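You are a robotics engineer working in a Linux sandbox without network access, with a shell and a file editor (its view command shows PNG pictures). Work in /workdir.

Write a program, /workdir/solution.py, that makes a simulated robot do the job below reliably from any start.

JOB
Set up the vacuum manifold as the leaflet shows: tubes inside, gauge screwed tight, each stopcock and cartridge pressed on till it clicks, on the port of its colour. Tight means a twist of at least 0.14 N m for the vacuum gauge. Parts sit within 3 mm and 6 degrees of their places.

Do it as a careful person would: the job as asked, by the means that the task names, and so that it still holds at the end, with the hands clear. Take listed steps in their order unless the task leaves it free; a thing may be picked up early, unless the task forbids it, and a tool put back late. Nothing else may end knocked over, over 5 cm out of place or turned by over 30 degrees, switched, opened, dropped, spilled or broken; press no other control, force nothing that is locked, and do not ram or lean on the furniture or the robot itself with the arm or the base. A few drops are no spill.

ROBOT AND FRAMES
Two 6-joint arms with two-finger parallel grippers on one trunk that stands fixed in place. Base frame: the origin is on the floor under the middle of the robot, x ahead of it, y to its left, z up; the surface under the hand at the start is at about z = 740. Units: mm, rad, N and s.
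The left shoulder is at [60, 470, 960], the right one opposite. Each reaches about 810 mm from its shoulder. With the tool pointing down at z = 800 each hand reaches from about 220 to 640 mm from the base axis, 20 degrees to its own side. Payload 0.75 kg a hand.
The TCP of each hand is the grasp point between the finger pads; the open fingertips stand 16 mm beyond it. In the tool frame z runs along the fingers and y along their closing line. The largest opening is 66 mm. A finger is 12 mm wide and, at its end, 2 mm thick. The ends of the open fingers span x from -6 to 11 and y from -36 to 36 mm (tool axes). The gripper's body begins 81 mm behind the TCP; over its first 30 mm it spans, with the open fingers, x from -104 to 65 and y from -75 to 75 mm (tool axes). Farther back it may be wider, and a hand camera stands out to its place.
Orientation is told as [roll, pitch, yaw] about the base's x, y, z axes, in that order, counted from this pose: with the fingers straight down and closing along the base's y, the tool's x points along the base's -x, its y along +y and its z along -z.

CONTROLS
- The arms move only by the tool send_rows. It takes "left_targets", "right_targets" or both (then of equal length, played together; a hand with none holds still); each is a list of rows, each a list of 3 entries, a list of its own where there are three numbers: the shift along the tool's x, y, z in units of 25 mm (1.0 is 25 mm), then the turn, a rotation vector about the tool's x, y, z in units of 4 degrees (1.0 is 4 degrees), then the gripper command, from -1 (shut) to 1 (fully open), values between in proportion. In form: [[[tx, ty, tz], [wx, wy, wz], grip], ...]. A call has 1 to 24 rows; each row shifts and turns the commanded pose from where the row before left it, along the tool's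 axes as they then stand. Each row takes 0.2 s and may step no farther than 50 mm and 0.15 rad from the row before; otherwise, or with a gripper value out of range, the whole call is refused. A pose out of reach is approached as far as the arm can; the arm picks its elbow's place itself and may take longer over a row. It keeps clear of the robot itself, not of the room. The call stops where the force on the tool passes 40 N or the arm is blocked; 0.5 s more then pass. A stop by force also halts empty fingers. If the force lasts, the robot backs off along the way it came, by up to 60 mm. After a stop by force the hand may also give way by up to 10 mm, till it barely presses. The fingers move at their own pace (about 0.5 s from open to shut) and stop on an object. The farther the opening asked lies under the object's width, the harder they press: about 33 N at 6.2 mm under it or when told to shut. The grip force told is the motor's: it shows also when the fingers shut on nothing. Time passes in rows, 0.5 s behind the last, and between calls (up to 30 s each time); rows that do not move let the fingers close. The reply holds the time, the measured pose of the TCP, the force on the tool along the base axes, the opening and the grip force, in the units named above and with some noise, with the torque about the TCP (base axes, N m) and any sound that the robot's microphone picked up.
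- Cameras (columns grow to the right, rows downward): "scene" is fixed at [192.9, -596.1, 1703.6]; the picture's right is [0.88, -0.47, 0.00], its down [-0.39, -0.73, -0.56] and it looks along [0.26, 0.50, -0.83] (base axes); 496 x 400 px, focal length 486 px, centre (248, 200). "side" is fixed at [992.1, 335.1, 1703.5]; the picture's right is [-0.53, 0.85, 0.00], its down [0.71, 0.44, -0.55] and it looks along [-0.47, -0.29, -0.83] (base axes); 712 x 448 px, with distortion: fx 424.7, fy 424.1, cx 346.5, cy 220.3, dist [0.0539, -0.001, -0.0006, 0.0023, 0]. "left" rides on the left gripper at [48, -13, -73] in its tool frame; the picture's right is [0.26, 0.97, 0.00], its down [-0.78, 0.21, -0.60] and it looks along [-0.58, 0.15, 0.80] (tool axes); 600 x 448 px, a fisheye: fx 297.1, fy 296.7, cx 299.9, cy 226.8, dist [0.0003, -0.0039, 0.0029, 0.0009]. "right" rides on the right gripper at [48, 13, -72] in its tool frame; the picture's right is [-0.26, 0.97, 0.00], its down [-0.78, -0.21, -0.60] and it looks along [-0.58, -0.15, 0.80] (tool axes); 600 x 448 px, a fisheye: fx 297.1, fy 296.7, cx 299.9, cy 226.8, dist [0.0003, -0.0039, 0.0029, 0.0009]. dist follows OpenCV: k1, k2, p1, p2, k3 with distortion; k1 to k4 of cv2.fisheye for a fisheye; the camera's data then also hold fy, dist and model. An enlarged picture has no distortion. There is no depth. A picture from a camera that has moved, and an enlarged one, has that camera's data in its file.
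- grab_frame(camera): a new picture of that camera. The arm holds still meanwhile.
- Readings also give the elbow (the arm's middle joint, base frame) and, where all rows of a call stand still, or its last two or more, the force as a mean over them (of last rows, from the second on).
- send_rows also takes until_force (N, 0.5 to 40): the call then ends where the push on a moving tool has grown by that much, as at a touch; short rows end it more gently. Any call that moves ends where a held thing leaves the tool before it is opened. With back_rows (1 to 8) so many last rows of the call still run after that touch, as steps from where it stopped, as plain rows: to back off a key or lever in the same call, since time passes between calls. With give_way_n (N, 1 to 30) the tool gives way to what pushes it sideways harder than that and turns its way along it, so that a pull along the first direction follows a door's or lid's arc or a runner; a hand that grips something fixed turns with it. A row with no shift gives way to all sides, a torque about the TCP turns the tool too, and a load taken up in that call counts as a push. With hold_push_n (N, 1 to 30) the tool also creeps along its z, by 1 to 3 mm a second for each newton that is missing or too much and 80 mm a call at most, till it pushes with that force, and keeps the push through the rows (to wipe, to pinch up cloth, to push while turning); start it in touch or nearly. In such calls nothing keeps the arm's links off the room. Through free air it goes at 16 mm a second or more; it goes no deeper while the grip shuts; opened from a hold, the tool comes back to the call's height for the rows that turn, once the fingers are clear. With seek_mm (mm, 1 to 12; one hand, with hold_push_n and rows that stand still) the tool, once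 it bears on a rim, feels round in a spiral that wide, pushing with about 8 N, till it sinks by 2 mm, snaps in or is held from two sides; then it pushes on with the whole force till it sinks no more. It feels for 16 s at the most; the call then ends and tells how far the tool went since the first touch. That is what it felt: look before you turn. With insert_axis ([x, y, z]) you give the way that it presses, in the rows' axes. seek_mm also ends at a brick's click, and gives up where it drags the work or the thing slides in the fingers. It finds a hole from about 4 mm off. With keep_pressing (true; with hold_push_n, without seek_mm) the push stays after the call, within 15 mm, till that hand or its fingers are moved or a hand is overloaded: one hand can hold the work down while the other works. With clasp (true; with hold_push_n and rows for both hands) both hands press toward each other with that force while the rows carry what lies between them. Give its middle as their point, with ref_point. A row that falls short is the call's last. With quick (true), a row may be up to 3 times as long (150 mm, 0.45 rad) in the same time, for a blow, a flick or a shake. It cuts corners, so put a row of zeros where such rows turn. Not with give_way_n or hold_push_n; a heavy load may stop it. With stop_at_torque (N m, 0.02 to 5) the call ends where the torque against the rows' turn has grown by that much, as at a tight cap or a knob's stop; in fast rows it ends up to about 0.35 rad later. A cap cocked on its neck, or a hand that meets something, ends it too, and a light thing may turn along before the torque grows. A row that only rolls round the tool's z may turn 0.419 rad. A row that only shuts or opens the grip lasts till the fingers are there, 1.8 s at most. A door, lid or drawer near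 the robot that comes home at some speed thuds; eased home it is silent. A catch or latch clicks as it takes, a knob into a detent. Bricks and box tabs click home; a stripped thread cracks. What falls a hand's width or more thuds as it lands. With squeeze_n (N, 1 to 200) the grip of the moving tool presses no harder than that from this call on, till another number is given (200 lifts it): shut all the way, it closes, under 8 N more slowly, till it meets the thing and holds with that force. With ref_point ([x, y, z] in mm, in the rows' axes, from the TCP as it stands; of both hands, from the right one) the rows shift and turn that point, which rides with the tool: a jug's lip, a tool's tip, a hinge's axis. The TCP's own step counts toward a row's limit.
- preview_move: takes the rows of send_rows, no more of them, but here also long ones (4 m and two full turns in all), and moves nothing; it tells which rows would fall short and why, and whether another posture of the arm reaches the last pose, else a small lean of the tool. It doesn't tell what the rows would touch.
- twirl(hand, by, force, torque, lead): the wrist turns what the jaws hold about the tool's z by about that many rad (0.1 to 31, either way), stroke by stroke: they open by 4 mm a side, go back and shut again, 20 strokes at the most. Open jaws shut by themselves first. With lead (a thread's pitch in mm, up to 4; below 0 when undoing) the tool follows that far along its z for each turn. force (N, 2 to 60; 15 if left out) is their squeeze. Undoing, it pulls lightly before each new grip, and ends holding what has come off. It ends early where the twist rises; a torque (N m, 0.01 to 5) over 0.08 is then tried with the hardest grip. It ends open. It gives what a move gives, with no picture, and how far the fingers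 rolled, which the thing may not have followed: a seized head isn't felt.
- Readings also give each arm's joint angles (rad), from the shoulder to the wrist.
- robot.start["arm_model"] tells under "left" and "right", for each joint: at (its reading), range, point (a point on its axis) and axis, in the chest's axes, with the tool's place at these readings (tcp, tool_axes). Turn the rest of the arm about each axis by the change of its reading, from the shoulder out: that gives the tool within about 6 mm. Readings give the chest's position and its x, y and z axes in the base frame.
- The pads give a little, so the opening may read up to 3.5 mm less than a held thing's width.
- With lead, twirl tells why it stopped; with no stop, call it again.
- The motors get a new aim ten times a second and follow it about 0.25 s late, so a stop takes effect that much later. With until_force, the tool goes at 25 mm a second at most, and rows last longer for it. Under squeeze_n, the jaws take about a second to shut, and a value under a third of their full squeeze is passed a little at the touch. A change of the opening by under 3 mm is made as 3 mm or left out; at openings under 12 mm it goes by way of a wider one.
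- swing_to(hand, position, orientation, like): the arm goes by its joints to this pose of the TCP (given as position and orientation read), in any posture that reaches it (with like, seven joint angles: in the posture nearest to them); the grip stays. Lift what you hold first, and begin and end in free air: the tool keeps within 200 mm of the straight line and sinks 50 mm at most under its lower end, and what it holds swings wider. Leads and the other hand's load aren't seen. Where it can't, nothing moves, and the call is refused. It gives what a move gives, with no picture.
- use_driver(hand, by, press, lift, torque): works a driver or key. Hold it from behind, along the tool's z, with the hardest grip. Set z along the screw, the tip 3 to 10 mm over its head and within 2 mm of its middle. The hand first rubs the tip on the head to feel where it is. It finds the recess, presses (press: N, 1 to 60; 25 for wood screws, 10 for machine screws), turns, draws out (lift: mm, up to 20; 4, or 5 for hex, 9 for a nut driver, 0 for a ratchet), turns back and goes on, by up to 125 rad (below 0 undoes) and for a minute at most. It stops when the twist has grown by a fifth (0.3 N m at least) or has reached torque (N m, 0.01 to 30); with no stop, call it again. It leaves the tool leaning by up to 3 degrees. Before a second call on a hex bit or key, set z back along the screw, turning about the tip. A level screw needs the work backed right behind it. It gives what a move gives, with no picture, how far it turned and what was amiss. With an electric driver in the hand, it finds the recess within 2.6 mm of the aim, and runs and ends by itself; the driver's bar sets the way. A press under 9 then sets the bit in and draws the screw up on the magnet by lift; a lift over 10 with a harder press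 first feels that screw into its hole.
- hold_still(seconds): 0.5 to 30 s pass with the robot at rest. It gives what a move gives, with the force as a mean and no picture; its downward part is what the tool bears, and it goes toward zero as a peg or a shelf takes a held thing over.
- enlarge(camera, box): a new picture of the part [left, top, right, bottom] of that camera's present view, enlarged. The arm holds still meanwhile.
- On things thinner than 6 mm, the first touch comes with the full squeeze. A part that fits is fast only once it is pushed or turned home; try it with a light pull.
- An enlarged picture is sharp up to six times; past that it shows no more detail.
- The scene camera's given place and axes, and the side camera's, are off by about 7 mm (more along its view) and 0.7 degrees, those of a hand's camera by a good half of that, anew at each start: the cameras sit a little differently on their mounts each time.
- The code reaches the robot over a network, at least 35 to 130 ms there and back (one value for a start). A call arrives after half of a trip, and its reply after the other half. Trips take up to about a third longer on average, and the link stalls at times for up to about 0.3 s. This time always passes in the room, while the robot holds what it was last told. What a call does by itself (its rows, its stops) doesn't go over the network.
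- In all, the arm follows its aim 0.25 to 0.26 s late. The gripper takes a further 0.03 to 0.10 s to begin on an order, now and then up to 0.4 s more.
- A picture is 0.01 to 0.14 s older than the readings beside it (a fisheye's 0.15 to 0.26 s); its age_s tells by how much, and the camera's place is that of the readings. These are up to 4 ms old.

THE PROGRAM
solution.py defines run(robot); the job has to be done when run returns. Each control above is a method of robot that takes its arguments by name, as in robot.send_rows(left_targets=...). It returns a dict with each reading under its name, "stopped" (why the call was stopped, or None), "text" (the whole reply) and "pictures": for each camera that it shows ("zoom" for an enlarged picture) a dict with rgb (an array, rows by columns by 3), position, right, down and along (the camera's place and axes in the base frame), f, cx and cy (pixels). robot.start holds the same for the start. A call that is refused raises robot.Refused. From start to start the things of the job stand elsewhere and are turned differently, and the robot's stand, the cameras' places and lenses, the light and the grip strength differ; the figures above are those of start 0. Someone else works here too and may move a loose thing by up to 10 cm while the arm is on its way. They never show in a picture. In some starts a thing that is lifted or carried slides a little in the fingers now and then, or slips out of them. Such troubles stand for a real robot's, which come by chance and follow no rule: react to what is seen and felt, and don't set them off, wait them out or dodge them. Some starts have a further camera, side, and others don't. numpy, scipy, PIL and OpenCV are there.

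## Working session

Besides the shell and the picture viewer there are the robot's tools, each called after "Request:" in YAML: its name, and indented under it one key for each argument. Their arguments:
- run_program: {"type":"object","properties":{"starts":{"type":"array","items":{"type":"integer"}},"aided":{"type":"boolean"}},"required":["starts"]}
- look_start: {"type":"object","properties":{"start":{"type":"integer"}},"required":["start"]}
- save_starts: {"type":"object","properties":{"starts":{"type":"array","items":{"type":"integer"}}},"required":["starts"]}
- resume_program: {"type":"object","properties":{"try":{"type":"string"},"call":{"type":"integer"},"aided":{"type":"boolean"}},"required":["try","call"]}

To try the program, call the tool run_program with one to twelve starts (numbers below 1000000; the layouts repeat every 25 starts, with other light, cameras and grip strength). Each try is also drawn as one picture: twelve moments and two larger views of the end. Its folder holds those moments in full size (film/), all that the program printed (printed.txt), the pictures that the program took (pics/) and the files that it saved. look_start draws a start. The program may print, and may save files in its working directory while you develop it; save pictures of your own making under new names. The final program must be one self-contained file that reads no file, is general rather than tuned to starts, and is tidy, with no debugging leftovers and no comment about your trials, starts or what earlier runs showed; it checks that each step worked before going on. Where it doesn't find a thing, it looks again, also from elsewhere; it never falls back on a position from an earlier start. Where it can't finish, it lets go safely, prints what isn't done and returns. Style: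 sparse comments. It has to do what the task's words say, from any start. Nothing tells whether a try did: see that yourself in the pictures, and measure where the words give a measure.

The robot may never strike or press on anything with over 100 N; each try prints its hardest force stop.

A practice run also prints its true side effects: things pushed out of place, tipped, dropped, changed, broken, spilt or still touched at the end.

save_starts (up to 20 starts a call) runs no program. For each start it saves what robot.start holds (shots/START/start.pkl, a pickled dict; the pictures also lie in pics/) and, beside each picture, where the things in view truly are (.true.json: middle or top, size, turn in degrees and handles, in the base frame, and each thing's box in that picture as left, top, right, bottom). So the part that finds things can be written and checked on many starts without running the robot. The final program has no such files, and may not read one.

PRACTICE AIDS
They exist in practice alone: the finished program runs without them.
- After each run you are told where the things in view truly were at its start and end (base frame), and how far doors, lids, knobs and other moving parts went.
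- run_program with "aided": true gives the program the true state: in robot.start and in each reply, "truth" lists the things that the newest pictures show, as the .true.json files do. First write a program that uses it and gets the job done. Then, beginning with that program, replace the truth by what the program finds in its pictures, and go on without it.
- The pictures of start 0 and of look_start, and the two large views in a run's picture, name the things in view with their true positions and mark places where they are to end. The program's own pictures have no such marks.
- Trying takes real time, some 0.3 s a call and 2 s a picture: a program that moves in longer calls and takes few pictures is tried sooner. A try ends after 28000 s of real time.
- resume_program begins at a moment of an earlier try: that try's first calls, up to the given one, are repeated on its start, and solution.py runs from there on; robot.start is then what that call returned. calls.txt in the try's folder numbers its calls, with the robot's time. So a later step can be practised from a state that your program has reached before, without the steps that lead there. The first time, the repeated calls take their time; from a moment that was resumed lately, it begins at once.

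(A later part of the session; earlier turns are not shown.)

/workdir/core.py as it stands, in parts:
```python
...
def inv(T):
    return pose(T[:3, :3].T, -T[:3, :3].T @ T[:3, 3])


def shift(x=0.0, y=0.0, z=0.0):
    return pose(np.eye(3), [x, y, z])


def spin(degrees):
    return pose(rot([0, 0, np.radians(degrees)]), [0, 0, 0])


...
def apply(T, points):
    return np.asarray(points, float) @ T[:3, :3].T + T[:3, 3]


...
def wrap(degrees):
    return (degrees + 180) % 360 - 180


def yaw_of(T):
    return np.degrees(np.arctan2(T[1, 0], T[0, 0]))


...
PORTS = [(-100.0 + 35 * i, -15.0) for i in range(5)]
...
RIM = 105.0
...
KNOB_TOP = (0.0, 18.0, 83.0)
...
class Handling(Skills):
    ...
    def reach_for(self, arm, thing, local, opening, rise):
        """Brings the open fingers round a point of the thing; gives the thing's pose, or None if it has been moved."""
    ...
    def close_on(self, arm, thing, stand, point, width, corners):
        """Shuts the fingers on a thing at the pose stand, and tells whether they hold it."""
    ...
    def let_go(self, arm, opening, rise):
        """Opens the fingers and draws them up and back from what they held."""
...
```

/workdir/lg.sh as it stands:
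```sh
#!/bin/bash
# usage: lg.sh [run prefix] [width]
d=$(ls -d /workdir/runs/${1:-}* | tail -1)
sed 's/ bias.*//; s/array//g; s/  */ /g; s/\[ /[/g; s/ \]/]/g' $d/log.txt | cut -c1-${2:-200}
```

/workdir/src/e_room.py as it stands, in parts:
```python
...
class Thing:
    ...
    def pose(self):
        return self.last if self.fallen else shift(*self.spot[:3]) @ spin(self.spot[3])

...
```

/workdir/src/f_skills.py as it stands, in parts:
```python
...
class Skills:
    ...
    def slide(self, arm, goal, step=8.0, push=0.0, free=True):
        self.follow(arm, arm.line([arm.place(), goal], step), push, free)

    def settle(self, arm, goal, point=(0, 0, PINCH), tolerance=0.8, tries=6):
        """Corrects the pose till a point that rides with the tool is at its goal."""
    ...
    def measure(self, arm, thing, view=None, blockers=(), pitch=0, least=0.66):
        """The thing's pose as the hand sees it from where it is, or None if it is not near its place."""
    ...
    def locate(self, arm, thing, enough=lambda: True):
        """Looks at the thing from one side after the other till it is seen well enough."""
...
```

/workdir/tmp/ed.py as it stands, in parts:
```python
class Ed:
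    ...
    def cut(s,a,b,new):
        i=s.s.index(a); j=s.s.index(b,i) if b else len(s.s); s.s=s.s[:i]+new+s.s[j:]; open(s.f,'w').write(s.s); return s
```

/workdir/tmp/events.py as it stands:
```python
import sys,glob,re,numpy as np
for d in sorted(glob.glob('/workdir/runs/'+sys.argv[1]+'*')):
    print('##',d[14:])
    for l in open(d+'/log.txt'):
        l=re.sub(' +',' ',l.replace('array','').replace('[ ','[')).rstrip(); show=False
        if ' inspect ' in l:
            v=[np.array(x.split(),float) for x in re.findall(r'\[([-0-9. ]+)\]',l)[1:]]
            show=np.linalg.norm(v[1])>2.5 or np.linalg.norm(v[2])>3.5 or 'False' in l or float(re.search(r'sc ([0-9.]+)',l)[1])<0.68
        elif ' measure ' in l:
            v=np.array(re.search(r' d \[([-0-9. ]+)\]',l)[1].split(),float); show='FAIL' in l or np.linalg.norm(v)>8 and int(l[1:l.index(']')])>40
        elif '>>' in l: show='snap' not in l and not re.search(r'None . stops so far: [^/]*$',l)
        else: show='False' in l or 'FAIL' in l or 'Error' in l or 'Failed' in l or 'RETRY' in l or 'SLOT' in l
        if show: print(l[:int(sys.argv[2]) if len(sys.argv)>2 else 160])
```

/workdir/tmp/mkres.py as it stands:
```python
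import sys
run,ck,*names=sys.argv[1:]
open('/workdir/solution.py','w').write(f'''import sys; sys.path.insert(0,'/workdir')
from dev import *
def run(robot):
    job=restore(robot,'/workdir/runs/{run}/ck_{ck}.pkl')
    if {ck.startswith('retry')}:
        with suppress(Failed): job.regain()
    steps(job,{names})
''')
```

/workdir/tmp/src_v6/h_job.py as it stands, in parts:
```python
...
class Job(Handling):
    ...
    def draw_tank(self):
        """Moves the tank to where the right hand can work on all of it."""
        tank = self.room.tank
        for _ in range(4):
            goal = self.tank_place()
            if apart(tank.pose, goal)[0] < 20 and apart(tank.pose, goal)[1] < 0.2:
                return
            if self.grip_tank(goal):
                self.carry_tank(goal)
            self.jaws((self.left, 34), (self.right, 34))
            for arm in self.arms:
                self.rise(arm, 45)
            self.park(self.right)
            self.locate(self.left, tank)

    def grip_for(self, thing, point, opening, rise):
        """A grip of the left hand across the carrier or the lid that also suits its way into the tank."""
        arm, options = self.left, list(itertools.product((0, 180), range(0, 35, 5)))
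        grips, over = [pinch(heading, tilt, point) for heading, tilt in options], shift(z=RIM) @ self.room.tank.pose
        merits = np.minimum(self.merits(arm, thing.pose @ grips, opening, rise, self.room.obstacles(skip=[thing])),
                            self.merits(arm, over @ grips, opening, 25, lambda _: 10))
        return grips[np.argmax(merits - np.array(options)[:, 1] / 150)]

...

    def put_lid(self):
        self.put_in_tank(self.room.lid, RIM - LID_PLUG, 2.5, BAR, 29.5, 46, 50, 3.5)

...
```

Request:
run_program:
  starts: [103,104,105,106,107,108,109,110,111,112]
  aided: true

```text
start 103: the program ran to its end; ended at 1211 s after 590 calls; force stops 0; side effects: none; picture: runs/041_start103/film.png
truly, at the start (base frame, mm): manifold tank middle [525.0, 33.0, 793.0], turned -71.0 degrees; tube carrier middle [401.0, 353.0, 786.0], turned -109.0 degrees; manifold lid middle [626.0, 368.0, 763.0], turned -92.0 degrees; collection tube middle [674.0, -257.0, 787.0], turned -95.0 degrees; collection tube middle [670.0, -297.0, 787.0], turned -95.0 degrees; collection tube middle [666.0, -337.0, 787.0], turned -95.0 degrees; collection tube middle [663.0, -376.0, 787.0], turned -95.0 degrees; collection tube middle [659.0, -416.0, 787.0], turned -95.0 degrees; red stopcock middle [341.0, -257.0, 764.0], turned -58.0 degrees; red cartridge middle [567.0, -380.0, 782.0], turned -89.0 degrees; yellow stopcock middle [383.0, -325.0, 764.0], turned -58.0 degrees; yellow cartridge middle [566.0, -260.0, 782.0], turned -89.0 degrees; green stopcock middle [299.0, -189.0, 764.0], turned -58.0 degrees; green cartridge middle [568.0, -420.0, 782.0], turned -89.0 degrees; blue stopcock middle [320.0, -223.0, 764.0], turned -58.0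 degrees; blue cartridge middle [567.0, -340.0, 782.0], turned -89.0 degrees
truly, at the end (base frame, mm): manifold tank middle [349.0, 18.0, 793.0], turned -71.0 degrees; tube carrier middle [351.0, 17.0, 794.0], turned -70.0 degrees; manifold lid middle [349.0, 16.0, 855.0], turned -71.0 degrees; collection tube middle [339.0, 7.0, 794.0], turned -90.0 degrees; collection tube middle [303.0, 105.0, 794.0], turned -20.0 degrees; red stopcock middle [302.0, 104.0, 887.0], turned -72.0 degrees; red cartridge middle [302.0, 106.0, 933.0], turned -111.0 degrees; yellow stopcock middle [314.0, 71.0, 887.0], turned -72.0 degrees; yellow cartridge middle [313.0, 73.0, 933.0], turned 8.0 degrees; green stopcock middle [326.0, 38.0, 887.0], turned -72.0 degrees; green cartridge middle [325.0, 40.0, 933.0], turned 0.0 degrees; blue stopcock middle [337.0, 5.0, 887.0], turned -71.0 degrees; blue cartridge middle [337.0, 6.0, 933.0], turned -62.0 degrees; purple stopcock middle [349.0, -28.0, 887.0], turned -71.0 degrees; purple cartridge middle [348.0, -26.0, 933.0], turned -31.0 degrees; vacuum gauge middle [368.0, -83.0, 891.0], turned 130.0 degrees
JUDGE OK worst 3.0 mm 1 deg yaws [-1.0, -1.0, -1.0, 0.0, 0.0] calls 590

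start 104: the program ran to its end; ended at 1251 s after 593 calls; force stops 0; side effects: none; picture: runs/041_start104/film.png
truly, at the start (base frame, mm): manifold tank middle [470.0, 56.0, 793.0], turned -76.0 degrees; tube carrier middle [424.0, 378.0, 786.0], turned -103.0 degrees; manifold lid middle [619.0, 350.0, 763.0], turned -88.0 degrees; collection tube middle [633.0, -251.0, 787.0], turned -88.0 degrees; collection tube middle [634.0, -291.0, 787.0], turned -88.0 degrees; collection tube middle [636.0, -331.0, 787.0], turned -88.0 degrees; collection tube middle [637.0, -371.0, 787.0], turned -88.0 degrees; collection tube middle [638.0, -411.0, 787.0], turned -88.0 degrees; red stopcock middle [347.0, -275.0, 764.0], turned -102.0 degrees; red cartridge middle [548.0, -361.0, 782.0], turned -89.0 degrees; yellow stopcock middle [330.0, -353.0, 764.0], turned -102.0 degrees; yellow cartridge middle [545.0, -241.0, 782.0], turned -89.0 degrees; green stopcock middle [364.0, -197.0, 764.0], turned -102.0 degrees; green cartridge middle [549.0, -401.0, 782.0], turned -89.0 degrees; blue stopcock middle [355.0, -236.0, 764.0], turned -102.0 degrees; blue cartridge middle [547.0, -321.0, 782.0], turned -89.0 degrees
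truly, at the end (base frame, mm): manifold tank middle [316.0, 12.0, 793.0], turned -80.0 degrees; tube carrier middle [316.0, 11.0, 794.0], turned -80.0 degrees; manifold lid middle [315.0, 11.0, 855.0], turned -80.0 degrees; collection tube middle [284.0, 108.0, 794.0], turned -2.0 degrees; red stopcock middle [283.0, 105.0, 887.0], turned -80.0 degrees; red cartridge middle [283.0, 107.0, 933.0], turned -110.0 degrees; yellow stopcock middle [289.0, 71.0, 887.0], turned -80.0 degrees; yellow cartridge middle [289.0, 73.0, 933.0], turned 9.0 degrees; green stopcock middle [295.0, 36.0, 887.0], turned -80.0 degrees; green cartridge middle [295.0, 38.0, 933.0], turned -69.0 degrees; blue stopcock middle [301.0, 2.0, 887.0], turned -80.0 degrees; blue cartridge middle [301.0, 4.0, 933.0], turned -81.0 degrees; purple stopcock middle [308.0, -33.0, 887.0], turned -80.0 degrees; purple cartridge middle [307.0, -31.0, 933.0], turned -50.0 degrees; vacuum gauge middle [318.0, -90.0, 891.0], turned 84.0 degrees; valve holder middle [336.0, -306.0, 748.0], turned -102.0 degrees
JUDGE OK worst 1.7 mm 0 deg yaws [0.0, 0.0, 0.0, 0.0, 0.0] calls 593

start 105: the program ran to its end; ended at 1316 s after 645 calls; force stops 0; side effects: none; picture: runs/041_start105/film.png
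truly, at the start (base frame, mm): manifold tank middle [485.0, 64.0, 793.0], turned -88.0 degrees; tube carrier middle [430.0, 339.0, 786.0], turned -67.0 degrees; manifold lid middle [627.0, 363.0, 763.0], turned -91.0 degrees; collection tube middle [687.0, -268.0, 787.0], turned -107.0 degrees; collection tube middle [675.0, -306.0, 787.0], turned -107.0 degrees; collection tube middle [663.0, -344.0, 787.0], turned -107.0 degrees; collection tube middle [651.0, -382.0, 787.0], turned -107.0 degrees; collection tube middle [640.0, -420.0, 787.0], turned -107.0 degrees; red stopcock middle [426.0, -266.0, 764.0], turned -111.0 degrees; red cartridge middle [548.0, -380.0, 782.0], turned -93.0 degrees; yellow stopcock middle [397.0, -341.0, 764.0], turned -111.0 degrees; yellow cartridge middle [554.0, -260.0, 782.0], turned -93.0 degrees; green stopcock middle [455.0, -191.0, 764.0], turned -111.0 degrees; green cartridge middle [546.0, -420.0, 782.0], turned -93.0 degrees; blue stopcock middle [440.0, -229.0, 764.0], turned -111.0 degrees; blue cartridge middle [550.0, -340.0, 782.0], turned -93.0 degrees
truly, at the end (base frame, mm): manifold tank middle [317.0, 12.0, 793.0], turned -89.0 degrees; tube carrier middle [318.0, 13.0, 794.0], turned -89.0 degrees; manifold lid middle [317.0, 12.0, 855.0], turned -90.0 degrees; collection tube middle [302.0, 113.0, 794.0], turned 22.0 degrees; red stopcock middle [302.0, 110.0, 887.0], turned -90.0 degrees; red cartridge middle [302.0, 112.0, 933.0], turned -110.0 degrees; yellow stopcock middle [302.0, 75.0, 887.0], turned -90.0 degrees; yellow cartridge middle [302.0, 77.0, 933.0], turned -99.0 degrees; green stopcock middle [302.0, 40.0, 887.0], turned -90.0 degrees; green cartridge middle [302.0, 42.0, 933.0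], turned 0.0 degrees; blue stopcock middle [302.0, 5.0, 887.0], turned -89.0 degrees; blue cartridge middle [302.0, 7.0, 933.0], turned -81.0 degrees; purple stopcock middle [302.0, -30.0, 887.0], turned -90.0 degrees; purple cartridge middle [302.0, -28.0, 933.0], turned -80.0 degrees; vacuum gauge middle [303.0, -88.0, 891.0], turned 88.0 degrees; valve holder middle [414.0, -295.0, 748.0], turned -111.0 degrees
JUDGE OK worst 2.9 mm 1 deg yaws [-1.0, -1.0, -1.0, 0.0, -1.0] calls 645

start 106: the program ran to its end; ended at 1227 s after 597 calls; force stops 0; side effects: none; picture: runs/041_start106/film.png
truly, at the start (base frame, mm): manifold tank middle [513.0, 50.0, 793.0], turned -95.0 degrees; tube carrier middle [493.0, 382.0, 786.0], turned -92.0 degrees; manifold lid middle [626.0, 377.0, 763.0], turned -92.0 degrees; collection tube middle [632.0, -212.0, 787.0], turned -84.0 degrees; collection tube middle [636.0, -252.0, 787.0], turned -84.0 degrees; collection tube middle [640.0, -292.0, 787.0], turned -84.0 degrees; collection tube middle [644.0, -332.0, 787.0], turned -84.0 degrees; collection tube middle [648.0, -371.0, 787.0], turned -84.0 degrees; red stopcock middle [367.0, -256.0, 764.0], turned -109.0 degrees; red cartridge middle [562.0, -323.0, 782.0], turned -87.0 degrees; yellow stopcock middle [340.0, -332.0, 764.0], turned -109.0 degrees; yellow cartridge middle [557.0, -203.0, 782.0], turned -87.0 degrees; green stopcock middle [393.0, -181.0, 764.0], turned -109.0 degrees; green cartridge middle [564.0, -363.0, 782.0], turned -87.0 degrees; blue stopcock middle [380.0, -218.0, 764.0], turned -109.0 degrees; blue cartridge middle [560.0, -283.0, 782.0], turned -87.0 degrees
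truly, at the end (base frame, mm): manifold tank middle [304.0, 9.0, 793.0], turned -89.0 degrees; tube carrier middle [304.0, 8.0, 794.0], turned -89.0 degrees; manifold lid middle [303.0, 8.0, 855.0], turned -89.0 degrees; collection tube middle [288.0, 109.0, 794.0], turned 25.0 degrees; red stopcock middle [287.0, 107.0, 887.0], turned -89.0 degrees; red cartridge middle [287.0, 108.0, 933.0], turned -109.0 degrees; yellow stopcock middle [288.0, 72.0, 887.0], turned -90.0 degrees; yellow cartridge middle [288.0, 73.0, 933.0], turned -98.0 degrees; green stopcock middle [288.0, 37.0, 887.0], turned -90.0 degrees; green cartridge middle [287.0, 39.0, 933.0], turned -9.0 degrees; blue stopcock middle [289.0, 2.0, 887.0], turned -90.0 degrees; blue cartridge middle [289.0, 3.0, 933.0], turned -68.0 degrees; purple stopcock middle [289.0, -33.0, 887.0], turned -89.0 degrees; purple cartridge middle [289.0, -32.0, 933.0], turned -68.0 degrees; vacuum gauge middle [289.0, -92.0, 891.0], turned 79.0 degrees; valve holder middle [352.0, -286.0, 748.0], turned -110.0 degrees
JUDGE OK worst 1.9 mm 2 deg yaws [0.0, -1.0, -1.0, -1.0, 0.0] calls 597

start 107: the program ran to its end; ended at 1242 s after 593 calls; force stops 0; side effects: none; picture: runs/041_start107/film.png
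truly, at the start (base frame, mm): manifold tank middle [456.0, 4.0, 793.0], turned -95.0 degrees; tube carrier middle [379.0, 297.0, 786.0], turned -68.0 degrees; manifold lid middle [635.0, 360.0, 763.0], turned -90.0 degrees; collection tube middle [650.0, -185.0, 787.0], turned -88.0 degrees; collection tube middle [651.0, -225.0, 787.0], turned -88.0 degrees; collection tube middle [653.0, -265.0, 787.0], turned -88.0 degrees; collection tube middle [654.0, -305.0, 787.0], turned -88.0 degrees; collection tube middle [655.0, -345.0, 787.0], turned -88.0 degrees; red stopcock middle [374.0, -249.0, 764.0], turned -64.0 degrees; red cartridge middle [562.0, -377.0, 782.0], turned -95.0 degrees; yellow stopcock middle [409.0, -321.0, 764.0], turned -64.0 degrees; yellow cartridge middle [574.0, -258.0, 782.0], turned -95.0 degrees; green stopcock middle [338.0, -178.0, 764.0], turned -64.0 degrees; green cartridge middle [559.0, -417.0, 782.0], turned -95.0 degrees; blue stopcock middle [356.0, -213.0, 764.0], turned -64.0 degrees; blue cartridge middle [566.0, -337.0, 782.0], turned -95.0 degrees
truly, at the end (base frame, mm): manifold tank middle [286.0, 10.0, 793.0], turned -90.0 degrees; tube carrier middle [286.0, 10.0, 794.0], turned -91.0 degrees; manifold lid middle [287.0, 9.0, 855.0], turned -90.0 degrees; collection tube middle [272.0, 76.0, 794.0], turned -20.0 degrees; collection tube middle [274.0, 111.0, 794.0], turned 23.0 degrees; red stopcock middle [272.0, 108.0, 887.0], turned -91.0 degrees; red cartridge middle [272.0, 109.0, 933.0], turned -110.0 degrees; yellow stopcock middle [272.0, 73.0, 887.0], turned -92.0 degrees; yellow cartridge middle [272.0, 74.0, 933.0], turned -98.0 degrees; green stopcock middle [272.0, 38.0, 887.0], turned -91.0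 degrees; green cartridge middle [272.0, 39.0, 933.0], turned -60.0 degrees; blue stopcock middle [272.0, 3.0, 887.0], turned -91.0 degrees; blue cartridge middle [272.0, 4.0, 933.0], turned -60.0 degrees; purple stopcock middle [272.0, -32.0, 887.0], turned -91.0 degrees; purple cartridge middle [272.0, -30.0, 933.0], turned -41.0 degrees; vacuum gauge middle [271.0, -91.0, 891.0], turned 124.0 degrees
JUDGE OK worst 3.2 mm 2 deg yaws [-1.0, -2.0, -1.0, -1.0, -1.0] calls 593

start 108: the program ran to its end; ended at 1324 s after 640 calls; force stops 3, the hardest at 40 N; side effects: none; picture: runs/041_start108/film.png
truly, at the start (base frame, mm): manifold tank middle [509.0, 68.0, 793.0], turned -61.0 degrees; tube carrier middle [480.0, 378.0, 786.0], turned -87.0 degrees; manifold lid middle [626.0, 365.0, 763.0], turned -91.0 degrees; collection tube middle [662.0, -187.0, 787.0], turned -94.0 degrees; collection tube middle [659.0, -227.0, 787.0], turned -94.0 degrees; collection tube middle [656.0, -267.0, 787.0], turned -94.0 degrees; collection tube middle [653.0, -307.0, 787.0], turned -94.0 degrees; collection tube middle [650.0, -347.0, 787.0], turned -94.0 degrees; red stopcock middle [424.0, -201.0, 764.0], turned -96.0 degrees; red cartridge middle [573.0, -328.0, 782.0], turned -81.0 degrees; yellow stopcock middle [416.0, -281.0, 764.0], turned -96.0 degrees; yellow cartridge middle [554.0, -209.0, 782.0], turned -81.0 degrees; green stopcock middle [433.0, -122.0, 764.0], turned -96.0 degrees; green cartridge middle [580.0, -367.0, 782.0], turned -81.0 degrees; blue stopcock middle [429.0, -162.0, 764.0], turned -96.0 degrees; blue cartridge middle [567.0, -288.0, 782.0], turned -81.0 degrees
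truly, at the end (base frame, mm): manifold tank middle [319.0, 15.0, 793.0], turned -84.0 degrees; tube carrier middle [319.0, 14.0, 794.0], turned -84.0 degrees; manifold lid middle [320.0, 14.0, 855.0], turned -84.0 degrees; collection tube middle [298.0, 78.0, 794.0], turned -13.0 degrees; collection tube middle [294.0, 113.0, 794.0], turned -34.0 degrees; red stopcock middle [295.0, 110.0, 887.0], turned -84.0 degrees; red cartridge middle [295.0, 112.0, 933.0], turned -114.0 degrees; yellow stopcock middle [299.0, 75.0, 887.0], turned -84.0 degrees; yellow cartridge middle [299.0, 77.0, 933.0], turned 1.0 degrees; green stopcock middle [302.0, 41.0, 887.0], turned -84.0 degrees; green cartridge middle [302.0, 42.0, 933.0], turned -53.0 degrees; blue stopcock middle [306.0, 6.0, 887.0], turned -84.0 degrees; blue cartridge middle [306.0, 7.0, 933.0], turned -65.0 degrees; purple stopcock middle [309.0, -29.0, 887.0], turned -84.0 degrees; purple cartridge middle [309.0, -27.0, 933.0], turned -14.0 degrees; vacuum gauge middle [315.0, -87.0, 891.0], turned 80.0 degrees
JUDGE OK worst 2.1 mm 2 deg yaws [0.0, 0.0, 0.0, 0.0, 0.0] calls 640

start 109: the program ran to its end; ended at 1203 s after 567 calls; force stops 0; side effects: none; picture: runs/041_start109/film.png
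truly, at the start (base frame, mm): manifold tank middle [497.0, 49.0, 793.0], turned -71.0 degrees; tube carrier middle [441.0, 332.0, 786.0], turned -88.0 degrees; manifold lid middle [621.0, 379.0, 763.0], turned -88.0 degrees; collection tube middle [682.0, -249.0, 787.0], turned -78.0 degrees; collection tube middle [690.0, -288.0, 787.0], turned -78.0 degrees; collection tube middle [699.0, -327.0, 787.0], turned -78.0 degrees; collection tube middle [707.0, -366.0, 787.0], turned -78.0 degrees; collection tube middle [716.0, -405.0, 787.0], turned -78.0 degrees; red stopcock middle [371.0, -274.0, 764.0], turned -69.0 degrees; red cartridge middle [593.0, -343.0, 782.0], turned -98.0 degrees; yellow stopcock middle [400.0, -348.0, 764.0], turned -69.0 degrees; yellow cartridge middle [609.0, -224.0, 782.0], turned -98.0 degrees; green stopcock middle [342.0, -199.0, 764.0], turned -69.0 degrees; green cartridge middle [588.0, -383.0, 782.0], turned -98.0 degrees; blue stopcock middle [357.0, -236.0, 764.0], turned -69.0 degrees; blue cartridge middle [598.0, -303.0, 782.0], turned -98.0 degrees
truly, at the end (base frame, mm): manifold tank middle [336.0, 28.0, 793.0], turned -69.0 degrees; tube carrier middle [337.0, 27.0, 794.0], turned -68.0 degrees; manifold lid middle [336.0, 27.0, 855.0], turned -69.0 degrees; collection tube middle [326.0, 17.0, 794.0], turned -58.0 degrees; collection tube middle [287.0, 116.0, 794.0], turned 10.0 degrees; red stopcock middle [286.0, 113.0, 887.0], turned -70.0 degrees; red cartridge middle [285.0, 115.0, 933.0], turned -109.0 degrees; yellow stopcock middle [299.0, 81.0, 887.0], turned -71.0 degrees; yellow cartridge middle [298.0, 82.0, 933.0], turned -81.0 degrees; green stopcock middle [311.0, 48.0, 887.0], turned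 -69.0 degrees; green cartridge middle [311.0, 50.0, 933.0], turned -58.0 degrees; blue stopcock middle [324.0, 16.0, 887.0], turned -70.0 degrees; blue cartridge middle [324.0, 17.0, 933.0], turned -36.0 degrees; purple stopcock middle [337.0, -17.0, 887.0], turned -70.0 degrees; purple cartridge middle [336.0, -16.0, 933.0], turned -47.0 degrees; vacuum gauge middle [358.0, -71.0, 891.0], turned 124.0 degrees
JUDGE OK worst 2.5 mm 2 deg yaws [-1.0, -2.0, 0.0, -1.0, -1.0] calls 567

start 110: the program ran to its end; ended at 1279 s after 619 calls; force stops 0; side effects: none; picture: runs/041_start110/film.png
truly, at the start (base frame, mm): manifold tank middle [538.0, 40.0, 793.0], turned -101.0 degrees; tube carrier middle [420.0, 361.0, 786.0], turned -109.0 degrees; manifold lid middle [621.0, 363.0, 763.0], turned -88.0 degrees; collection tube middle [651.0, -233.0, 787.0], turned -74.0 degrees; collection tube middle [662.0, -272.0, 787.0], turned -74.0 degrees; collection tube middle [673.0, -310.0, 787.0], turned -74.0 degrees; collection tube middle [684.0, -349.0, 787.0], turned -74.0 degrees; collection tube middle [694.0, -387.0, 787.0], turned -74.0 degrees; red stopcock middle [383.0, -255.0, 764.0], turned -87.0 degrees; red cartridge middle [581.0, -321.0, 782.0], turned -91.0 degrees; yellow stopcock middle [387.0, -335.0, 764.0], turned -87.0 degrees; yellow cartridge middle [584.0, -201.0, 782.0], turned -91.0 degrees; green stopcock middle [379.0, -176.0, 764.0], turned -87.0 degrees; green cartridge middle [580.0, -361.0, 782.0], turned -91.0 degrees; blue stopcock middle [381.0, -216.0, 764.0], turned -87.0 degrees; blue cartridge middle [582.0, -281.0, 782.0], turned -91.0 degrees
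truly, at the end (base frame, mm): manifold tank middle [323.0, 7.0, 793.0], turned -86.0 degrees; tube carrier middle [323.0, 8.0, 794.0], turned -85.0 degrees; manifold lid middle [322.0, 6.0, 855.0], turned -86.0 degrees; collection tube middle [312.0, -33.0, 794.0], turned 4.0 degrees; collection tube middle [306.0, 37.0, 794.0], turned 25.0 degrees; collection tube middle [304.0, 73.0, 794.0], turned 50.0 degrees; collection tube middle [301.0, 106.0, 794.0], turned 35.0 degrees; red stopcock middle [300.0, 103.0, 887.0], turned -86.0 degrees; red cartridge middle [299.0, 106.0, 933.0], turned -115.0 degrees; yellow stopcock middle [303.0, 68.0, 887.0], turned -87.0 degrees; yellow cartridge middle [302.0, 70.0, 933.0], turned -105.0 degrees; green stopcock middle [305.0, 34.0, 887.0], turned -87.0 degrees; green cartridge middle [305.0, 35.0, 933.0], turned -26.0 degrees; blue stopcock middle [308.0, -1.0, 887.0], turned -87.0 degrees; blue cartridge middle [308.0, 0.0, 933.0], turned -65.0 degrees; purple stopcock middle [311.0, -36.0, 887.0], turned -86.0 degrees
JUDGE ('BAD', 2, ['vacuum gauge unseen', 'purple cartridge unseen']) worst 2.3 mm 1 deg yaws [0.0, -1.0, -1.0, -1.0, 0.0] calls 619

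start 111: the program ran to its end; ended at 1212 s after 594 calls; force stops 0; side effects: none; picture: runs/041_start111/film.png
truly, at the start (base frame, mm): manifold tank middle [458.0, 19.0, 793.0], turned -92.0 degrees; tube carrier middle [450.0, 383.0, 786.0], turned -117.0 degrees; manifold lid middle [635.0, 360.0, 763.0], turned -90.0 degrees; collection tube middle [626.0, -219.0, 787.0], turned -87.0 degrees; collection tube middle [627.0, -259.0, 787.0], turned -87.0 degrees; collection tube middle [629.0, -299.0, 787.0], turned -87.0 degrees; collection tube middle [631.0, -339.0, 787.0], turned -87.0 degrees; collection tube middle [633.0, -379.0, 787.0], turned -87.0 degrees; red stopcock middle [419.0, -236.0, 764.0], turned -89.0 degrees; red cartridge middle [559.0, -293.0, 782.0], turned -87.0 degrees; yellow stopcock middle [420.0, -316.0, 764.0], turned -89.0 degrees; yellow cartridge middle [554.0, -173.0, 782.0], turned -87.0 degrees; green stopcock middle [418.0, -156.0, 764.0], turned -89.0 degrees; green cartridge middle [561.0, -333.0, 782.0], turned -87.0 degrees; blue stopcock middle [419.0, -196.0, 764.0], turned -89.0 degrees; blue cartridge middle [557.0, -253.0, 782.0], turned -87.0 degrees
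truly, at the end (base frame, mm): manifold tank middle [305.0, 10.0, 793.0], turned -90.0 degrees; tube carrier middle [305.0, 9.0, 794.0], turned -91.0 degrees; manifold lid middle [304.0, 9.0, 855.0], turned -90.0 degrees; collection tube middle [291.0, 110.0, 794.0], turned -20.0 degrees; red stopcock middle [289.0, 107.0, 887.0], turned -90.0 degrees; red cartridge middle [289.0, 109.0, 933.0], turned -83.0 degrees; yellow stopcock middle [289.0, 72.0, 887.0], turned -91.0 degrees; yellow cartridge middle [289.0, 74.0, 933.0], turned -94.0 degrees; green stopcock middle [289.0, 37.0, 887.0], turned -91.0 degrees; green cartridge middle [289.0, 38.0, 933.0], turned -58.0 degrees; blue stopcock middle [289.0, 2.0, 887.0], turned -90.0 degrees; blue cartridge middle [289.0, 4.0, 933.0], turned -70.0 degrees; purple stopcock middle [289.0, -33.0, 887.0], turned -91.0 degrees; purple cartridge middle [289.0, -31.0, 933.0], turned -42.0 degrees; vacuum gauge middle [289.0, -91.0, 891.0], turned 108.0 degrees; valve holder middle [417.0, -268.0, 748.0], turned -89.0 degrees
JUDGE OK worst 2.3 mm 1 deg yaws [0.0, -1.0, -1.0, 0.0, -1.0] calls 594

start 112: the program ran to its end; ended at 1210 s after 581 calls; force stops 0; side effects: none; picture: runs/041_start112/film.png
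truly, at the start (base frame, mm): manifold tank middle [479.0, 62.0, 793.0], turned -100.0 degrees; tube carrier middle [445.0, 390.0, 786.0], turned -69.0 degrees; manifold lid middle [630.0, 371.0, 763.0], turned -91.0 degrees; collection tube middle [661.0, -169.0, 787.0], turned -88.0 degrees; collection tube middle [662.0, -209.0, 787.0], turned -88.0 degrees; collection tube middle [664.0, -249.0, 787.0], turned -88.0 degrees; collection tube middle [666.0, -289.0, 787.0], turned -88.0 degrees; collection tube middle [667.0, -329.0, 787.0], turned -88.0 degrees; red stopcock middle [393.0, -216.0, 764.0], turned -86.0 degrees; red cartridge middle [556.0, -273.0, 782.0], turned -98.0 degrees; yellow stopcock middle [399.0, -296.0, 764.0], turned -86.0 degrees; yellow cartridge middle [572.0, -154.0, 782.0], turned -98.0 degrees; green stopcock middle [388.0, -136.0, 764.0], turned -86.0 degrees; green cartridge middle [551.0, -312.0, 782.0], turned -98.0 degrees; blue stopcock middle [390.0, -176.0, 764.0], turned -86.0 degrees; blue cartridge middle [562.0, -233.0, 782.0], turned -98.0 degrees
truly, at the end (base frame, mm): manifold tank middle [325.0, 43.0, 793.0], turned -74.0 degrees; tube carrier middle [325.0, 42.0, 794.0], turned -74.0 degrees; manifold lid middle [324.0, 43.0, 855.0], turned -74.0 degrees; collection tube middle [282.0, 134.0, 794.0], turned -12.0 degrees; red stopcock middle [282.0, 133.0, 887.0], turned -74.0 degrees; red cartridge middle [282.0, 135.0, 933.0], turned -105.0 degrees; yellow stopcock middle [292.0, 100.0, 887.0], turned -75.0 degrees; yellow cartridge middle [292.0, 101.0, 933.0], turned -114.0 degrees; green stopcock middle [302.0, 66.0, 887.0], turned -74.0 degrees; green cartridge middle [301.0, 68.0, 933.0], turned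 -53.0 degrees; blue stopcock middle [311.0, 32.0, 887.0], turned -74.0 degrees; blue cartridge middle [311.0, 34.0, 933.0], turned -74.0 degrees; purple stopcock middle [321.0, -1.0, 887.0], turned -75.0 degrees; purple cartridge middle [321.0, 0.0, 933.0], turned -63.0 degrees; vacuum gauge middle [337.0, -57.0, 891.0], turned 104.0 degrees; valve holder middle [393.0, -247.0, 748.0], turned -86.0 degrees
JUDGE OK worst 1.6 mm 1 deg yaws [0.0, -1.0, 0.0, 0.0, -1.0] calls 581
```

```bash
cd /workdir; cat tmp/jstat.py; python3 tmp/jstat.py 041 | cut -c1-220; python3 tmp/events.py 041 130 | head -60
```

```text
import glob,re,sys,numpy as np
for pre in sys.argv[1:]:
  for f in sorted(glob.glob(f'runs/{pre}*/log.txt')):
    J={}
    for l in open(f):
        m=re.search(r'judge ([a-z ]+)(\[[^\]]*\])? \[([^\]]*)\] ([\d.]+)',l)
        if m: J.setdefault(m[1].strip(),[]).append((np.array(m[3].split(),float),float(m[4])))
    if 'manifold lid' not in J: continue
    lid=J['manifold lid'][0][0]; car=J.get('tube carrier',[(np.zeros(3),0)])[0][0]
    cs=[v[0] for k,v in J.items() if 'cartridge' in k]
    print(f[5:16],'lid',lid[:2].round(1),'car',car[:2].round(1),'cart rel lid',[round(float(np.linalg.norm((d-lid)[:2])),1) for d,a in cs],'tilt',[int(a) for d,a in cs],'tubes max %.1f'%max([np.linalg.norm(d[:2]) for d,a in J.get('collection tube',[(np.zeros(3),0)])]),[int(a) for d,a in J.get('collection tube',[])])
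041_start10 lid [ 1.9 -0.7] car [1.6 1.6] cart rel lid [0.4, 0.7, 0.5, 0.6, 0.7] tilt [0, 0, 0, 1, 0] tubes max 2.9 [0, 0, 0, 0, 0]
041_start10 lid [ 0.8 -1.2] car [ 1.  -0.2] cart rel lid [0.2, 0.6, 0.1, 0.5, 0.1] tilt [0, 0, 0, 0, 0] tubes max 1.2 [0, 0, 0, 0, 0]
041_start10 lid [-0.  0.] car [-1.  1.] cart rel lid [1.7, 1.1, 0.6, 0.3, 0.8] tilt [0, 0, 0, 0, 0] tubes max 2.8 [0, 0, 0, 0, 0]
041_start10 lid [ 1. -1.] car [ 1. -0.] cart rel lid [0.8, 1.1, 1.4, 0.9, 0.4] tilt [0, 0, 2, 0, 0] tubes max 1.1 [0, 0, 0, 0, 0]
041_start10 lid [1. 1.] car [0. 0.] cart rel lid [0.0, 0.0, 0.0, 0.0, 1.0] tilt [0, 1, 0, 0, 0] tubes max 3.2 [0, 0, 0, 0, 0]
041_start10 lid [1.1 0.9] car [ 1.  -0.1] cart rel lid [0.4, 0.7, 0.3, 0.6, 0.4] tilt [0, 0, 0, 2, 0] tubes max 1.5 [0, 0, 0, 0, 0]
041_start10 lid [ 0.9 -0.4] car [1.3 0.6] cart rel lid [1.1, 0.7, 0.4, 0.3, 0.4] tilt [0, 0, 0, 0, 0] tubes max 2.4 [0, 0, 0, 0, 0]
041_start11 lid [ 0.9 -1.1] car [-1.   0.1] cart rel lid [1.6, 0.5, 0.1, 0.6] tilt [1, 0, 0, 1] tubes max 2.3 [0, 0, 0, 0, 0]
041_start11 lid [ 1. -1.] car [1. 0.] cart rel lid [0.0, 0.0, 1.0, 0.0, 0.0] tilt [0, 0, 0, 0, 0] tubes max 1.0 [0, 0, 0, 0, 0]
041_start11 lid [-0.3 -1. ] car [ 1.  -0.3] cart rel lid [0.0, 0.6, 0.4, 0.1, 0.6] tilt [0, 0, 0, 0, 0] tubes max 1.5 [0, 0, 0, 0, 0]
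## 041_start103
[24] SLOT switch 0.65 -> 0.78
[193] inspect tube True sc 0.76 sh 0.77 n 107 pinch [-2.1 -0.2 13.4] tip d [-1.1 0.5 2.2] rot [-0.5 -0.8 0.3] lean 0.7 gap 14.7 0.
[196] inspect tube True sc 0.64 sh 0.74 n 87 pinch [-2.8 -0.3 13.8] tip d [-3. -0.4 1.6] rot [0.2 -2.2 -0.1] lean 2.1 gap 14.6 0.3
[199] inspect tube True sc 0.66 sh 0.76 n 93 pinch [-2.3 -0.1 13.2] tip d [1.9 -0.1 -1.3] rot [0.2 1.2 -0.1] lean 1.8 gap 14.6 0.3
## 041_start104
[24] SLOT switch 0.62 -> 0.72
[58] measure left tank FAIL sc 0.27 sh 0.74 n 113 d [6.2 14.2 1.4] [0. 0.1 -2.6] 0.7s
## 041_start105
[178] inspect tube True sc 0.64 sh 0.83 n 96 pinch [0.6 0.1 10.6] tip d [-0.8 -0.6 -1.5] rot [0.5 -0.3 -0.2] lean 0.7 gap 14.7 0.3
[181] inspect tube True sc 0.63 sh 0.83 n 95 pinch [0.6 0.1 10.8] tip d [0.2 0.1 0.1] rot [-0.1 0.2 0. ] lean 0.5 gap 14.7 0.3s
[209] inspect tube True sc 0.72 sh 0.82 n 108 pinch [-0.2 -0.1 12. ] tip d [-2. -0.3 1.5] rot [0.1 -1.3 -0.1] lean 1.9 gap 14.8 0.
## 041_start106
[365] inspect stopcock True sc 0.93 sh 0.64 n 57 pinch [-1.1 -0. 11.9] tip d [-0.3 0. -0.4] rot [2.1 0.2 4. ] lean 1.4 gap 12.9 0.
## 041_start107
## 041_start108
[7] SLOT switch 0.87 -> 0.92
[52] >> send_rows stopped in row 7 (right hand): the force on the tool passed its limit at 40 N (the readings are from after the s
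[53] >> send_rows stopped in row 7 (right hand): the force on the tool passed its limit at 40 N (the readings are from after the s
[54] >> send_rows stopped in row 7 (right hand): the force on the tool passed its limit at 40 N (the readings are from after the s
[113] inspect tube carrier True sc 0.84 sh 0.45 n 204 pinch [0. 0.4 10.3] tip d [1.4 -2.7 -0.8] rot [1.9 0.9 0. ] lean 1.3 gap 17.
[113] dip_in False [1.3 -0.4 -3.3 -1.3 -0.3 -0. ]
[212] inspect tube True sc 0.66 sh 0.82 n 99 pinch [-0. -0.2 12.2] tip d [-2.2 -0.1 0.9] rot [-0.1 -2.1 0.1] lean 1.7 gap 14.8 0.3
[218] inspect tube True sc 0.81 sh 0.82 n 121 pinch [0.5 -0.3 12.1] tip d [2.8 0.2 -1.2] rot [-0.2 2. 0.1] lean 2.7 gap 14.8 0.3s
[322] inspect gauge True sc 0.83 sh 0.88 n 158 pinch [0.9 -0.2 14.4] tip d [0. -0.1 2.7] rot [0.2 0.1 -0. ] lean 0.6 gap 38.4 0.3s
[376] inspect stopcock True sc 0.84 sh 0.61 n 48 pinch [0.6 -0.2 11.1] tip d [0.1 -0. 0.2] rot [15.4 0.1 26.4] lean 0.1 gap 12.9 0
[442] inspect stopcock True sc 0.89 sh 0.57 n 49 pinch [-0.1 -0.1 12.3] tip d [1.4 0.3 -0.8] rot [0.5 3.8 2.5] lean 4.1 gap 12.7 0
## 041_start109
[186] inspect tube True sc 0.84 sh 0.78 n 122 pinch [-1.1 -0. 11.2] tip d [-0.8 0.7 -2.3] rot [-0.5 0.5 0.3] lean 0.8 gap 14.5 0.3
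[472] inspect cartridge True sc 0.97 sh 0.69 n 108 pinch [1.4 0.1 10.2] tip d [-2.4 1.7 -0.1] rot [-1.4 -3.8 0.6] lean 3.9 gap 14.
[523] inspect cartridge True sc 0.94 sh 0.70 n 106 pinch [2.4 -0.2 11.9] tip d [-2.4 0.7 0.4] rot [-0.7 -4. 0.2] lean 4.2 gap 14.7
## 041_start110
[34] measure right tank FAIL sc 0.46 sh 0.73 n 159 d [-9. 5.2 -1.3] [-0.4 -0.3 -1.2] 0.7s
[41] measure left tank (([597.3, 9.4, 742.3]), -100.1, 'lean 0.1') sc 0.97 sh 0.81 n 456 d [ 2.3 -10.6 3.7] [0.1 -0.1 -0. ] 0.4s
[359] inspect stopcock True sc 0.88 sh 0.62 n 50 pinch [-0.3 -0.1 10.7] tip d [1.7 0.6 -1.2] rot [-1.9 4.1 -1.1] lean 4.5 gap 12.7
## 041_start111
[194] inspect tube True sc 0.69 sh 0.81 n 102 pinch [0.6 0.1 12.3] tip d [-3.7 -0.3 1.1] rot [0.3 -3.8 -0.1] lean 3.4 gap 14.3 0.3
[197] inspect tube True sc 0.71 sh 0.80 n 105 pinch [0.6 -0.1 12.5] tip d [4.1 0.3 -1.6] rot [-0.3 3.7 0.1] lean 3.6 gap 14.3 0.3s
[200] inspect tube True sc 0.73 sh 0.80 n 108 pinch [0.6 0. 12.3] tip d [-4. -0.4 1.6] rot [0.4 -3.7 -0.2] lean 3.7 gap 14.3 0.3s
[276] inspect gauge True sc 0.83 sh 0.88 n 157 pinch [-0.1 -0.1 16.7] tip d [-0.1 -0.2 4.1] rot [0.4 0. -0. ] lean 0.5 gap 38.1 0.
[422] inspect stopcock True sc 0.91 sh 0.68 n 58 pinch [0.1 -0. 11.3] tip d [1.7 0.2 -1.3] rot [-0.3 4.1 0.2] lean 3.6 gap 12.9 0.
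[468] inspect cartridge True sc 0.99 sh 0.72 n 115 pinch [1.9 0. 9.9] tip d [-2.8 1.4 0.1] rot [-1. -5. 0.5] lean 5.2 gap 14.7 0.2
## 041_start112
[362] inspect stopcock True sc 0.92 sh 0.66 n 58 pinch [0.5 -0. 11.5] tip d [1.3 0.2 -0.7] rot [-1.1 3.3 -1.2] lean 2.3 gap 12.8 0
[429] inspect stopcock True sc 0.92 sh 0.65 n 57 pinch [0.3 -0.1 10.8] tip d [-0.2 0. -0.4] rot [-2.7 0.1 -5.3] lean 0.3 gap 12.6 
[463] inspect cartridge True sc 0.95 sh 0.76 n 118 pinch [1.1 0.1 8.1] tip d [-4. 0.8 -1.4] rot [-0.5 -4.9 0.3] lean 5.2 gap 15.1 
```

```bash
cd /workdir && for s in 103 105 107 109 110; do echo -- $s; grep "judge \(coll\|tube\)" runs/041_start$s/log.txt | sed 's/.*judge //; s/collection //' | tr -s ' ' | cut -c1-70; ./lg.sh 041_start$s 130 | awk '/===== centre/,/===== put_lid/' | grep "measure\|jaws" | tail -5; done; head -c 1200 runs/041_start103/truth.txt
```

```text
-- 103
tube carrier [1.6 1.6 0. ] 1.0
tube[303.0, 105.0, 794.0] [ 2.8 -0.2 -0.5] 0
tube[315.0, 73.0, 794.0] [ 1.9 0.8 -0.5] 0
tube[326.0, 40.0, 794.0] [ 1.7 0.4 -0.5] 0
tube[339.0, 7.0, 794.0] [ 2.1 2. -0.5] 0
tube[350.0, -26.0, 794.0] [ 1.9 1.6 -0.5] 0
[219] jaws [('left', 0.0, 17.2, 24.9, ([364.7, 27.6, 841.5]))]
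[226] jaws [('left', 0.0, 17.2, 24.9, ([367. , 28.9, 841.8]))]
[227] jaws [('left', 28, 28.1, 0.1, ([367.2, 28.8, 841.9]))]
[230] measure left tank (([349.8, 21.2, 740.8]), -69.8, 'lean 0.0') sc 1.00 sh 0.64 n 388 d [-0.5 0.4 0.8] [-0. 0. -0.1] 0.1s
[231] measure left tube carrier (([351.1, 20.9, 747.9]), -69.1, 'lean 0.1') sc 0.81 sh 0.93 n 638 d [1.6 3.2 0.8] [-0.1 0. 0.6] 1.
-- 105
tube carrier [-1. 1. -0.] 0
tube[302.0, 113.0, 794.0] [-1.2 1.8 -0.5] 0
tube[303.0, 78.0, 794.0] [-1.2 2.2 -0.5] 0
tube[304.0, 43.0, 794.0] [-1.2 2.5 -0.5] 0
tube[304.0, 7.0, 794.0] [-0.2 1.9 -0.5] 0
tube[305.0, -28.0, 794.0] [-0.2 2.3 -0.5] 0
[270] measure left tube carrier (([318.4, 10.1, 746.9]), -89.7, 'lean 0.3') sc 0.72 sh 0.77 n 504 d [1.8 0.6 -0.9] [0.2 0.3 0.1] 1
[273] measure left tube carrier (([318.6, 11.2, 747.9]), -89.8, 'lean 0.2') sc 0.72 sh 0.45 n 305 d [0.5 0.8 0.2] [0.1 -0.2 0.1] 1
[274] jaws [('left', 0.0, 16.9, 33.3, ([334.9, 11.8, 841.9]))]
[275] jaws [('left', 0.0, 16.9, 32.5, ([334.9, 11.7, 842.]))]
[276] jaws [('left', 28, 28.0, 0.1, ([335.9, 11.8, 842.1]))]
-- 107
tube carrier [0. 0. 0.] 1.0
tube[274.0, 111.0, 794.0] [-1. 3. -0.5] 0
tube[272.0, 76.0, 794.0] [-1. 1. -0.5] 0
tube[271.0, 40.0, 794.0] [-0. 0. -0.5] 0
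tube[272.0, 6.0, 794.0] [-1. 1. -0.5] 0
tube[270.0, -29.0, 794.0] [-1. -1. -0.5] 0
[217] jaws [('left', 0.0, 17.1, 33.1, ([314.2, 10.7, 841.2]))]
[222] jaws [('left', 0.0, 17.1, 33.2, ([313. , 8.8, 841.8]))]
[223] jaws [('left', 28, 27.9, 0.1, ([312.8, 8.9, 842.2]))]
[227] measure left tank (([296.5, 9. , 741.2]), -90.1, 'lean 0.1') sc 0.96 sh 0.65 n 387 d [-0.6 0.9 0.6] [-0. -0.1 0.] 0.2s
[228] measure left tube carrier (([296.5, 9.9, 747.8]), -91.2, 'lean 0.3') sc 0.78 sh 0.92 n 612 d [1.4 -0. 0.9] [-0.3 -0.1 -0.5] 
-- 109
tube carrier [1.3 0.6 0. ] 1.0
tube[287.0, 116.0, 794.0] [ 0.3 0.8 -0.5] 0
tube[299.0, 83.0, 794.0] [ 0.4 0.2 -0.5] 0
tube[312.0, 50.0, 794.0] [ 0.9 0.5 -0.5] 0
tube[326.0, 17.0, 794.0] [ 1.7 1.7 -0.5] 0
tube[338.0, -15.0, 794.0] [ 0.9 1.5 -0.5] 0
[210] jaws [('left', 0.0, 17.0, 30.9, ([355.2, 30.1, 842.]))]
[214] jaws [('left', 0.0, 17.0, 31.2, ([355.6, 26.2, 841.4]))]
[215] jaws [('left', 28, 28.1, 0.0, ([356.1, 25.7, 841.1]))]
[218] measure left tank (([338.5, 19.8, 740.]), -69.3, 'lean 0.2') sc 0.89 sh 0.64 n 350 d [0. -0.7 -0.1] [-0.2 0.2 -0.] 0.6s
[219] measure left tube carrier (([338.9, 19.8, 747.6]), -69.0, 'lean 0.1') sc 0.74 sh 0.98 n 582 d [2.7 0.7 -0.2] [-0.1 0.1 0.1] 
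-- 110
tube carrier [-1. 0.1 0. ] 1.0
tube[301.0, 106.0, 794.0] [-0.3 -0. -0.5] 0
tube[304.0, 73.0, 794.0] [-2.2 0.7 -0.5] 0
tube[306.0, 37.0, 794.0] [-1.1 0.1 -0.5] 0
tube[309.0, 2.0, 794.0] [-1. 0.7 -0.5] 0
tube[312.0, -33.0, 794.0] [-0.9 1.2 -0.5] 0
[237] jaws [('left', 0.0, 17.2, 26.8, ([343.1, 14.3, 839.9]))]
[240] jaws [('left', 0.0, 17.2, 26.9, ([342.3, 12.3, 840.1]))]
[241] jaws [('left', 28, 28.1, 0.1, ([342.5, 12.3, 840.2]))]
[244] measure left tank (([325.1, 10. , 741.4]), -84.8, 'lean 0.1') sc 0.95 sh 0.69 n 413 d [-0.7 0.2 0.8] [-0.1 -0. -0.2] 0.1s
[245] measure left tube carrier (([325.3, 11.2, 748.3]), -84.6, 'lean 0.3') sc 0.74 sh 0.86 n 568 d [1.1 -0.2 0.7] [-0.3 0.1 -0.] 
[5, [{"name": "manifold tank", "centre": [525.0, 33.0, 793.0], "size": [260.0, 116.0, 105.0], "yaw": -71.0, "tilt": 0, "foot_top_z": [740.0, 845.0]}, {"name": "tube carrier", "centre": [401.0, 353.0, 786.0], "size": [238.0, 94.0, 92.0], "yaw": -109.0, "tilt": 0, "foot_top_z": [740.0, 832.0]}, {"name": "manifold lid", "centre": [626.0, 368.0, 763.0], "size": [260.0, 116.0, 47.0], "yaw": -92.0, "tilt": 0, "foot_top_z": [740.0, 787.0]}, {"name": "collection tube", "centre": [674.0, -257.0, 787.0], "size": [16.0, 16.0, 85.0], "yaw": -95.0, "tilt": 0, "foot_top_z": [745.0, 830.0]}, {"name": "collection tube", "centre": [670.0, -297.0, 787.0], "size": [16.0, 16.0, 85.0], "yaw": -95.0, "tilt": 0, "foot_top_z": [745.0, 830.0]}, {"name": "collection tube", "centre": [666.0, -337.0, 787.0], "size": [16.0, 16.0, 85.0], "yaw": -95.0, "tilt": 0, "foot_top_z": [745.0, 830.0]}, {"name": "collection tube", "centre": [663.0, -376.0, 787.0], "size": [16.0, 16.0, 85.0], "yaw": -95.0, "tilt": 0, "foot_top_z": [745.0, 830.0]}, {"name": "collection tube", "centre": [659.0, -416.0, 787.0], "size": [16.0, 16.0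, 85.0], "yaw": -95.0, "tilt": 0, "foot_top_z": [745.0, 830.0]}, {"name": "red stopcock", "centre
```

```bash
cd /workdir && PYTHONPATH=tmp python3 - <<'EOF'
from ed import Ed
e=Ed('src/h_job.py')
e.cut("        for _ in range(4):\n            rim = apply(self.locate(arm, tank)","    def put_lid(",'''        for _ in range(4):
            rim, seen = self.locate(arm, tank), self.measure(arm, carrier)
            seen = self.locate(arm, carrier) if seen is None else seen
            miss, turn = (apply(rim, [0, 0, RIM]) - apply(seen, [0, 0, 30]))[:2], wrap(yaw_of(rim) - yaw_of(seen))
            holes = np.c_[PORTS, np.zeros(len(PORTS))]
            if np.abs(apply(shift(*miss) @ seen @ spin(turn), holes) - apply(seen, holes)).max() < 1.2:
                return
            seen = self.reach_for(arm, carrier, self.grip_for(carrier, KNOB_TOP, 28, 40), 28, 45)
            if seen is not None and self.close_on(arm, carrier, seen, KNOB_TOP, 18, [KNOB_TOP]):
                goal = shift(*miss) @ seen @ spin(turn) @ inv(arm.held.pose)
                self.slide(arm, goal)
                self.settle(arm, goal, arm.held.pose[:3, 3], 0.7)
                self.let_go(arm, 28, 50)

''')
EOF
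./build.sh; ls runs/041_start107/*.pkl | xargs -n1 basename | tr '\n' ' '; for s in 103 105 107; do grep "checkpoint put_tube4" runs/041_start$s/log.txt; done; python3 tmp/mkres.py 041_start107 put_tube4 centre_carrier
```

```text
ck_centre_carrier.pkl ck_check.pkl ck_draw_tank.pkl ck_prepare.pkl ck_put_carrier.pkl ck_put_cartridge0.pkl ck_put_cartridge1.pkl ck_put_cartridge2.pkl ck_put_cartridge3.pkl ck_put_cartridge4.pkl ck_put_cock0.pkl ck_put_cock1.pkl ck_put_cock2.pkl ck_put_cock3.pkl ck_put_cock4.pkl ck_put_gauge.pkl ck_put_lid.pkl ck_put_tube0.pkl ck_put_tube1.pkl ck_put_tube2.pkl ck_put_tube3.pkl ck_put_tube4.pkl [207] checkpoint put_tube4
[216] checkpoint put_tube4
[206] checkpoint put_tube4
```

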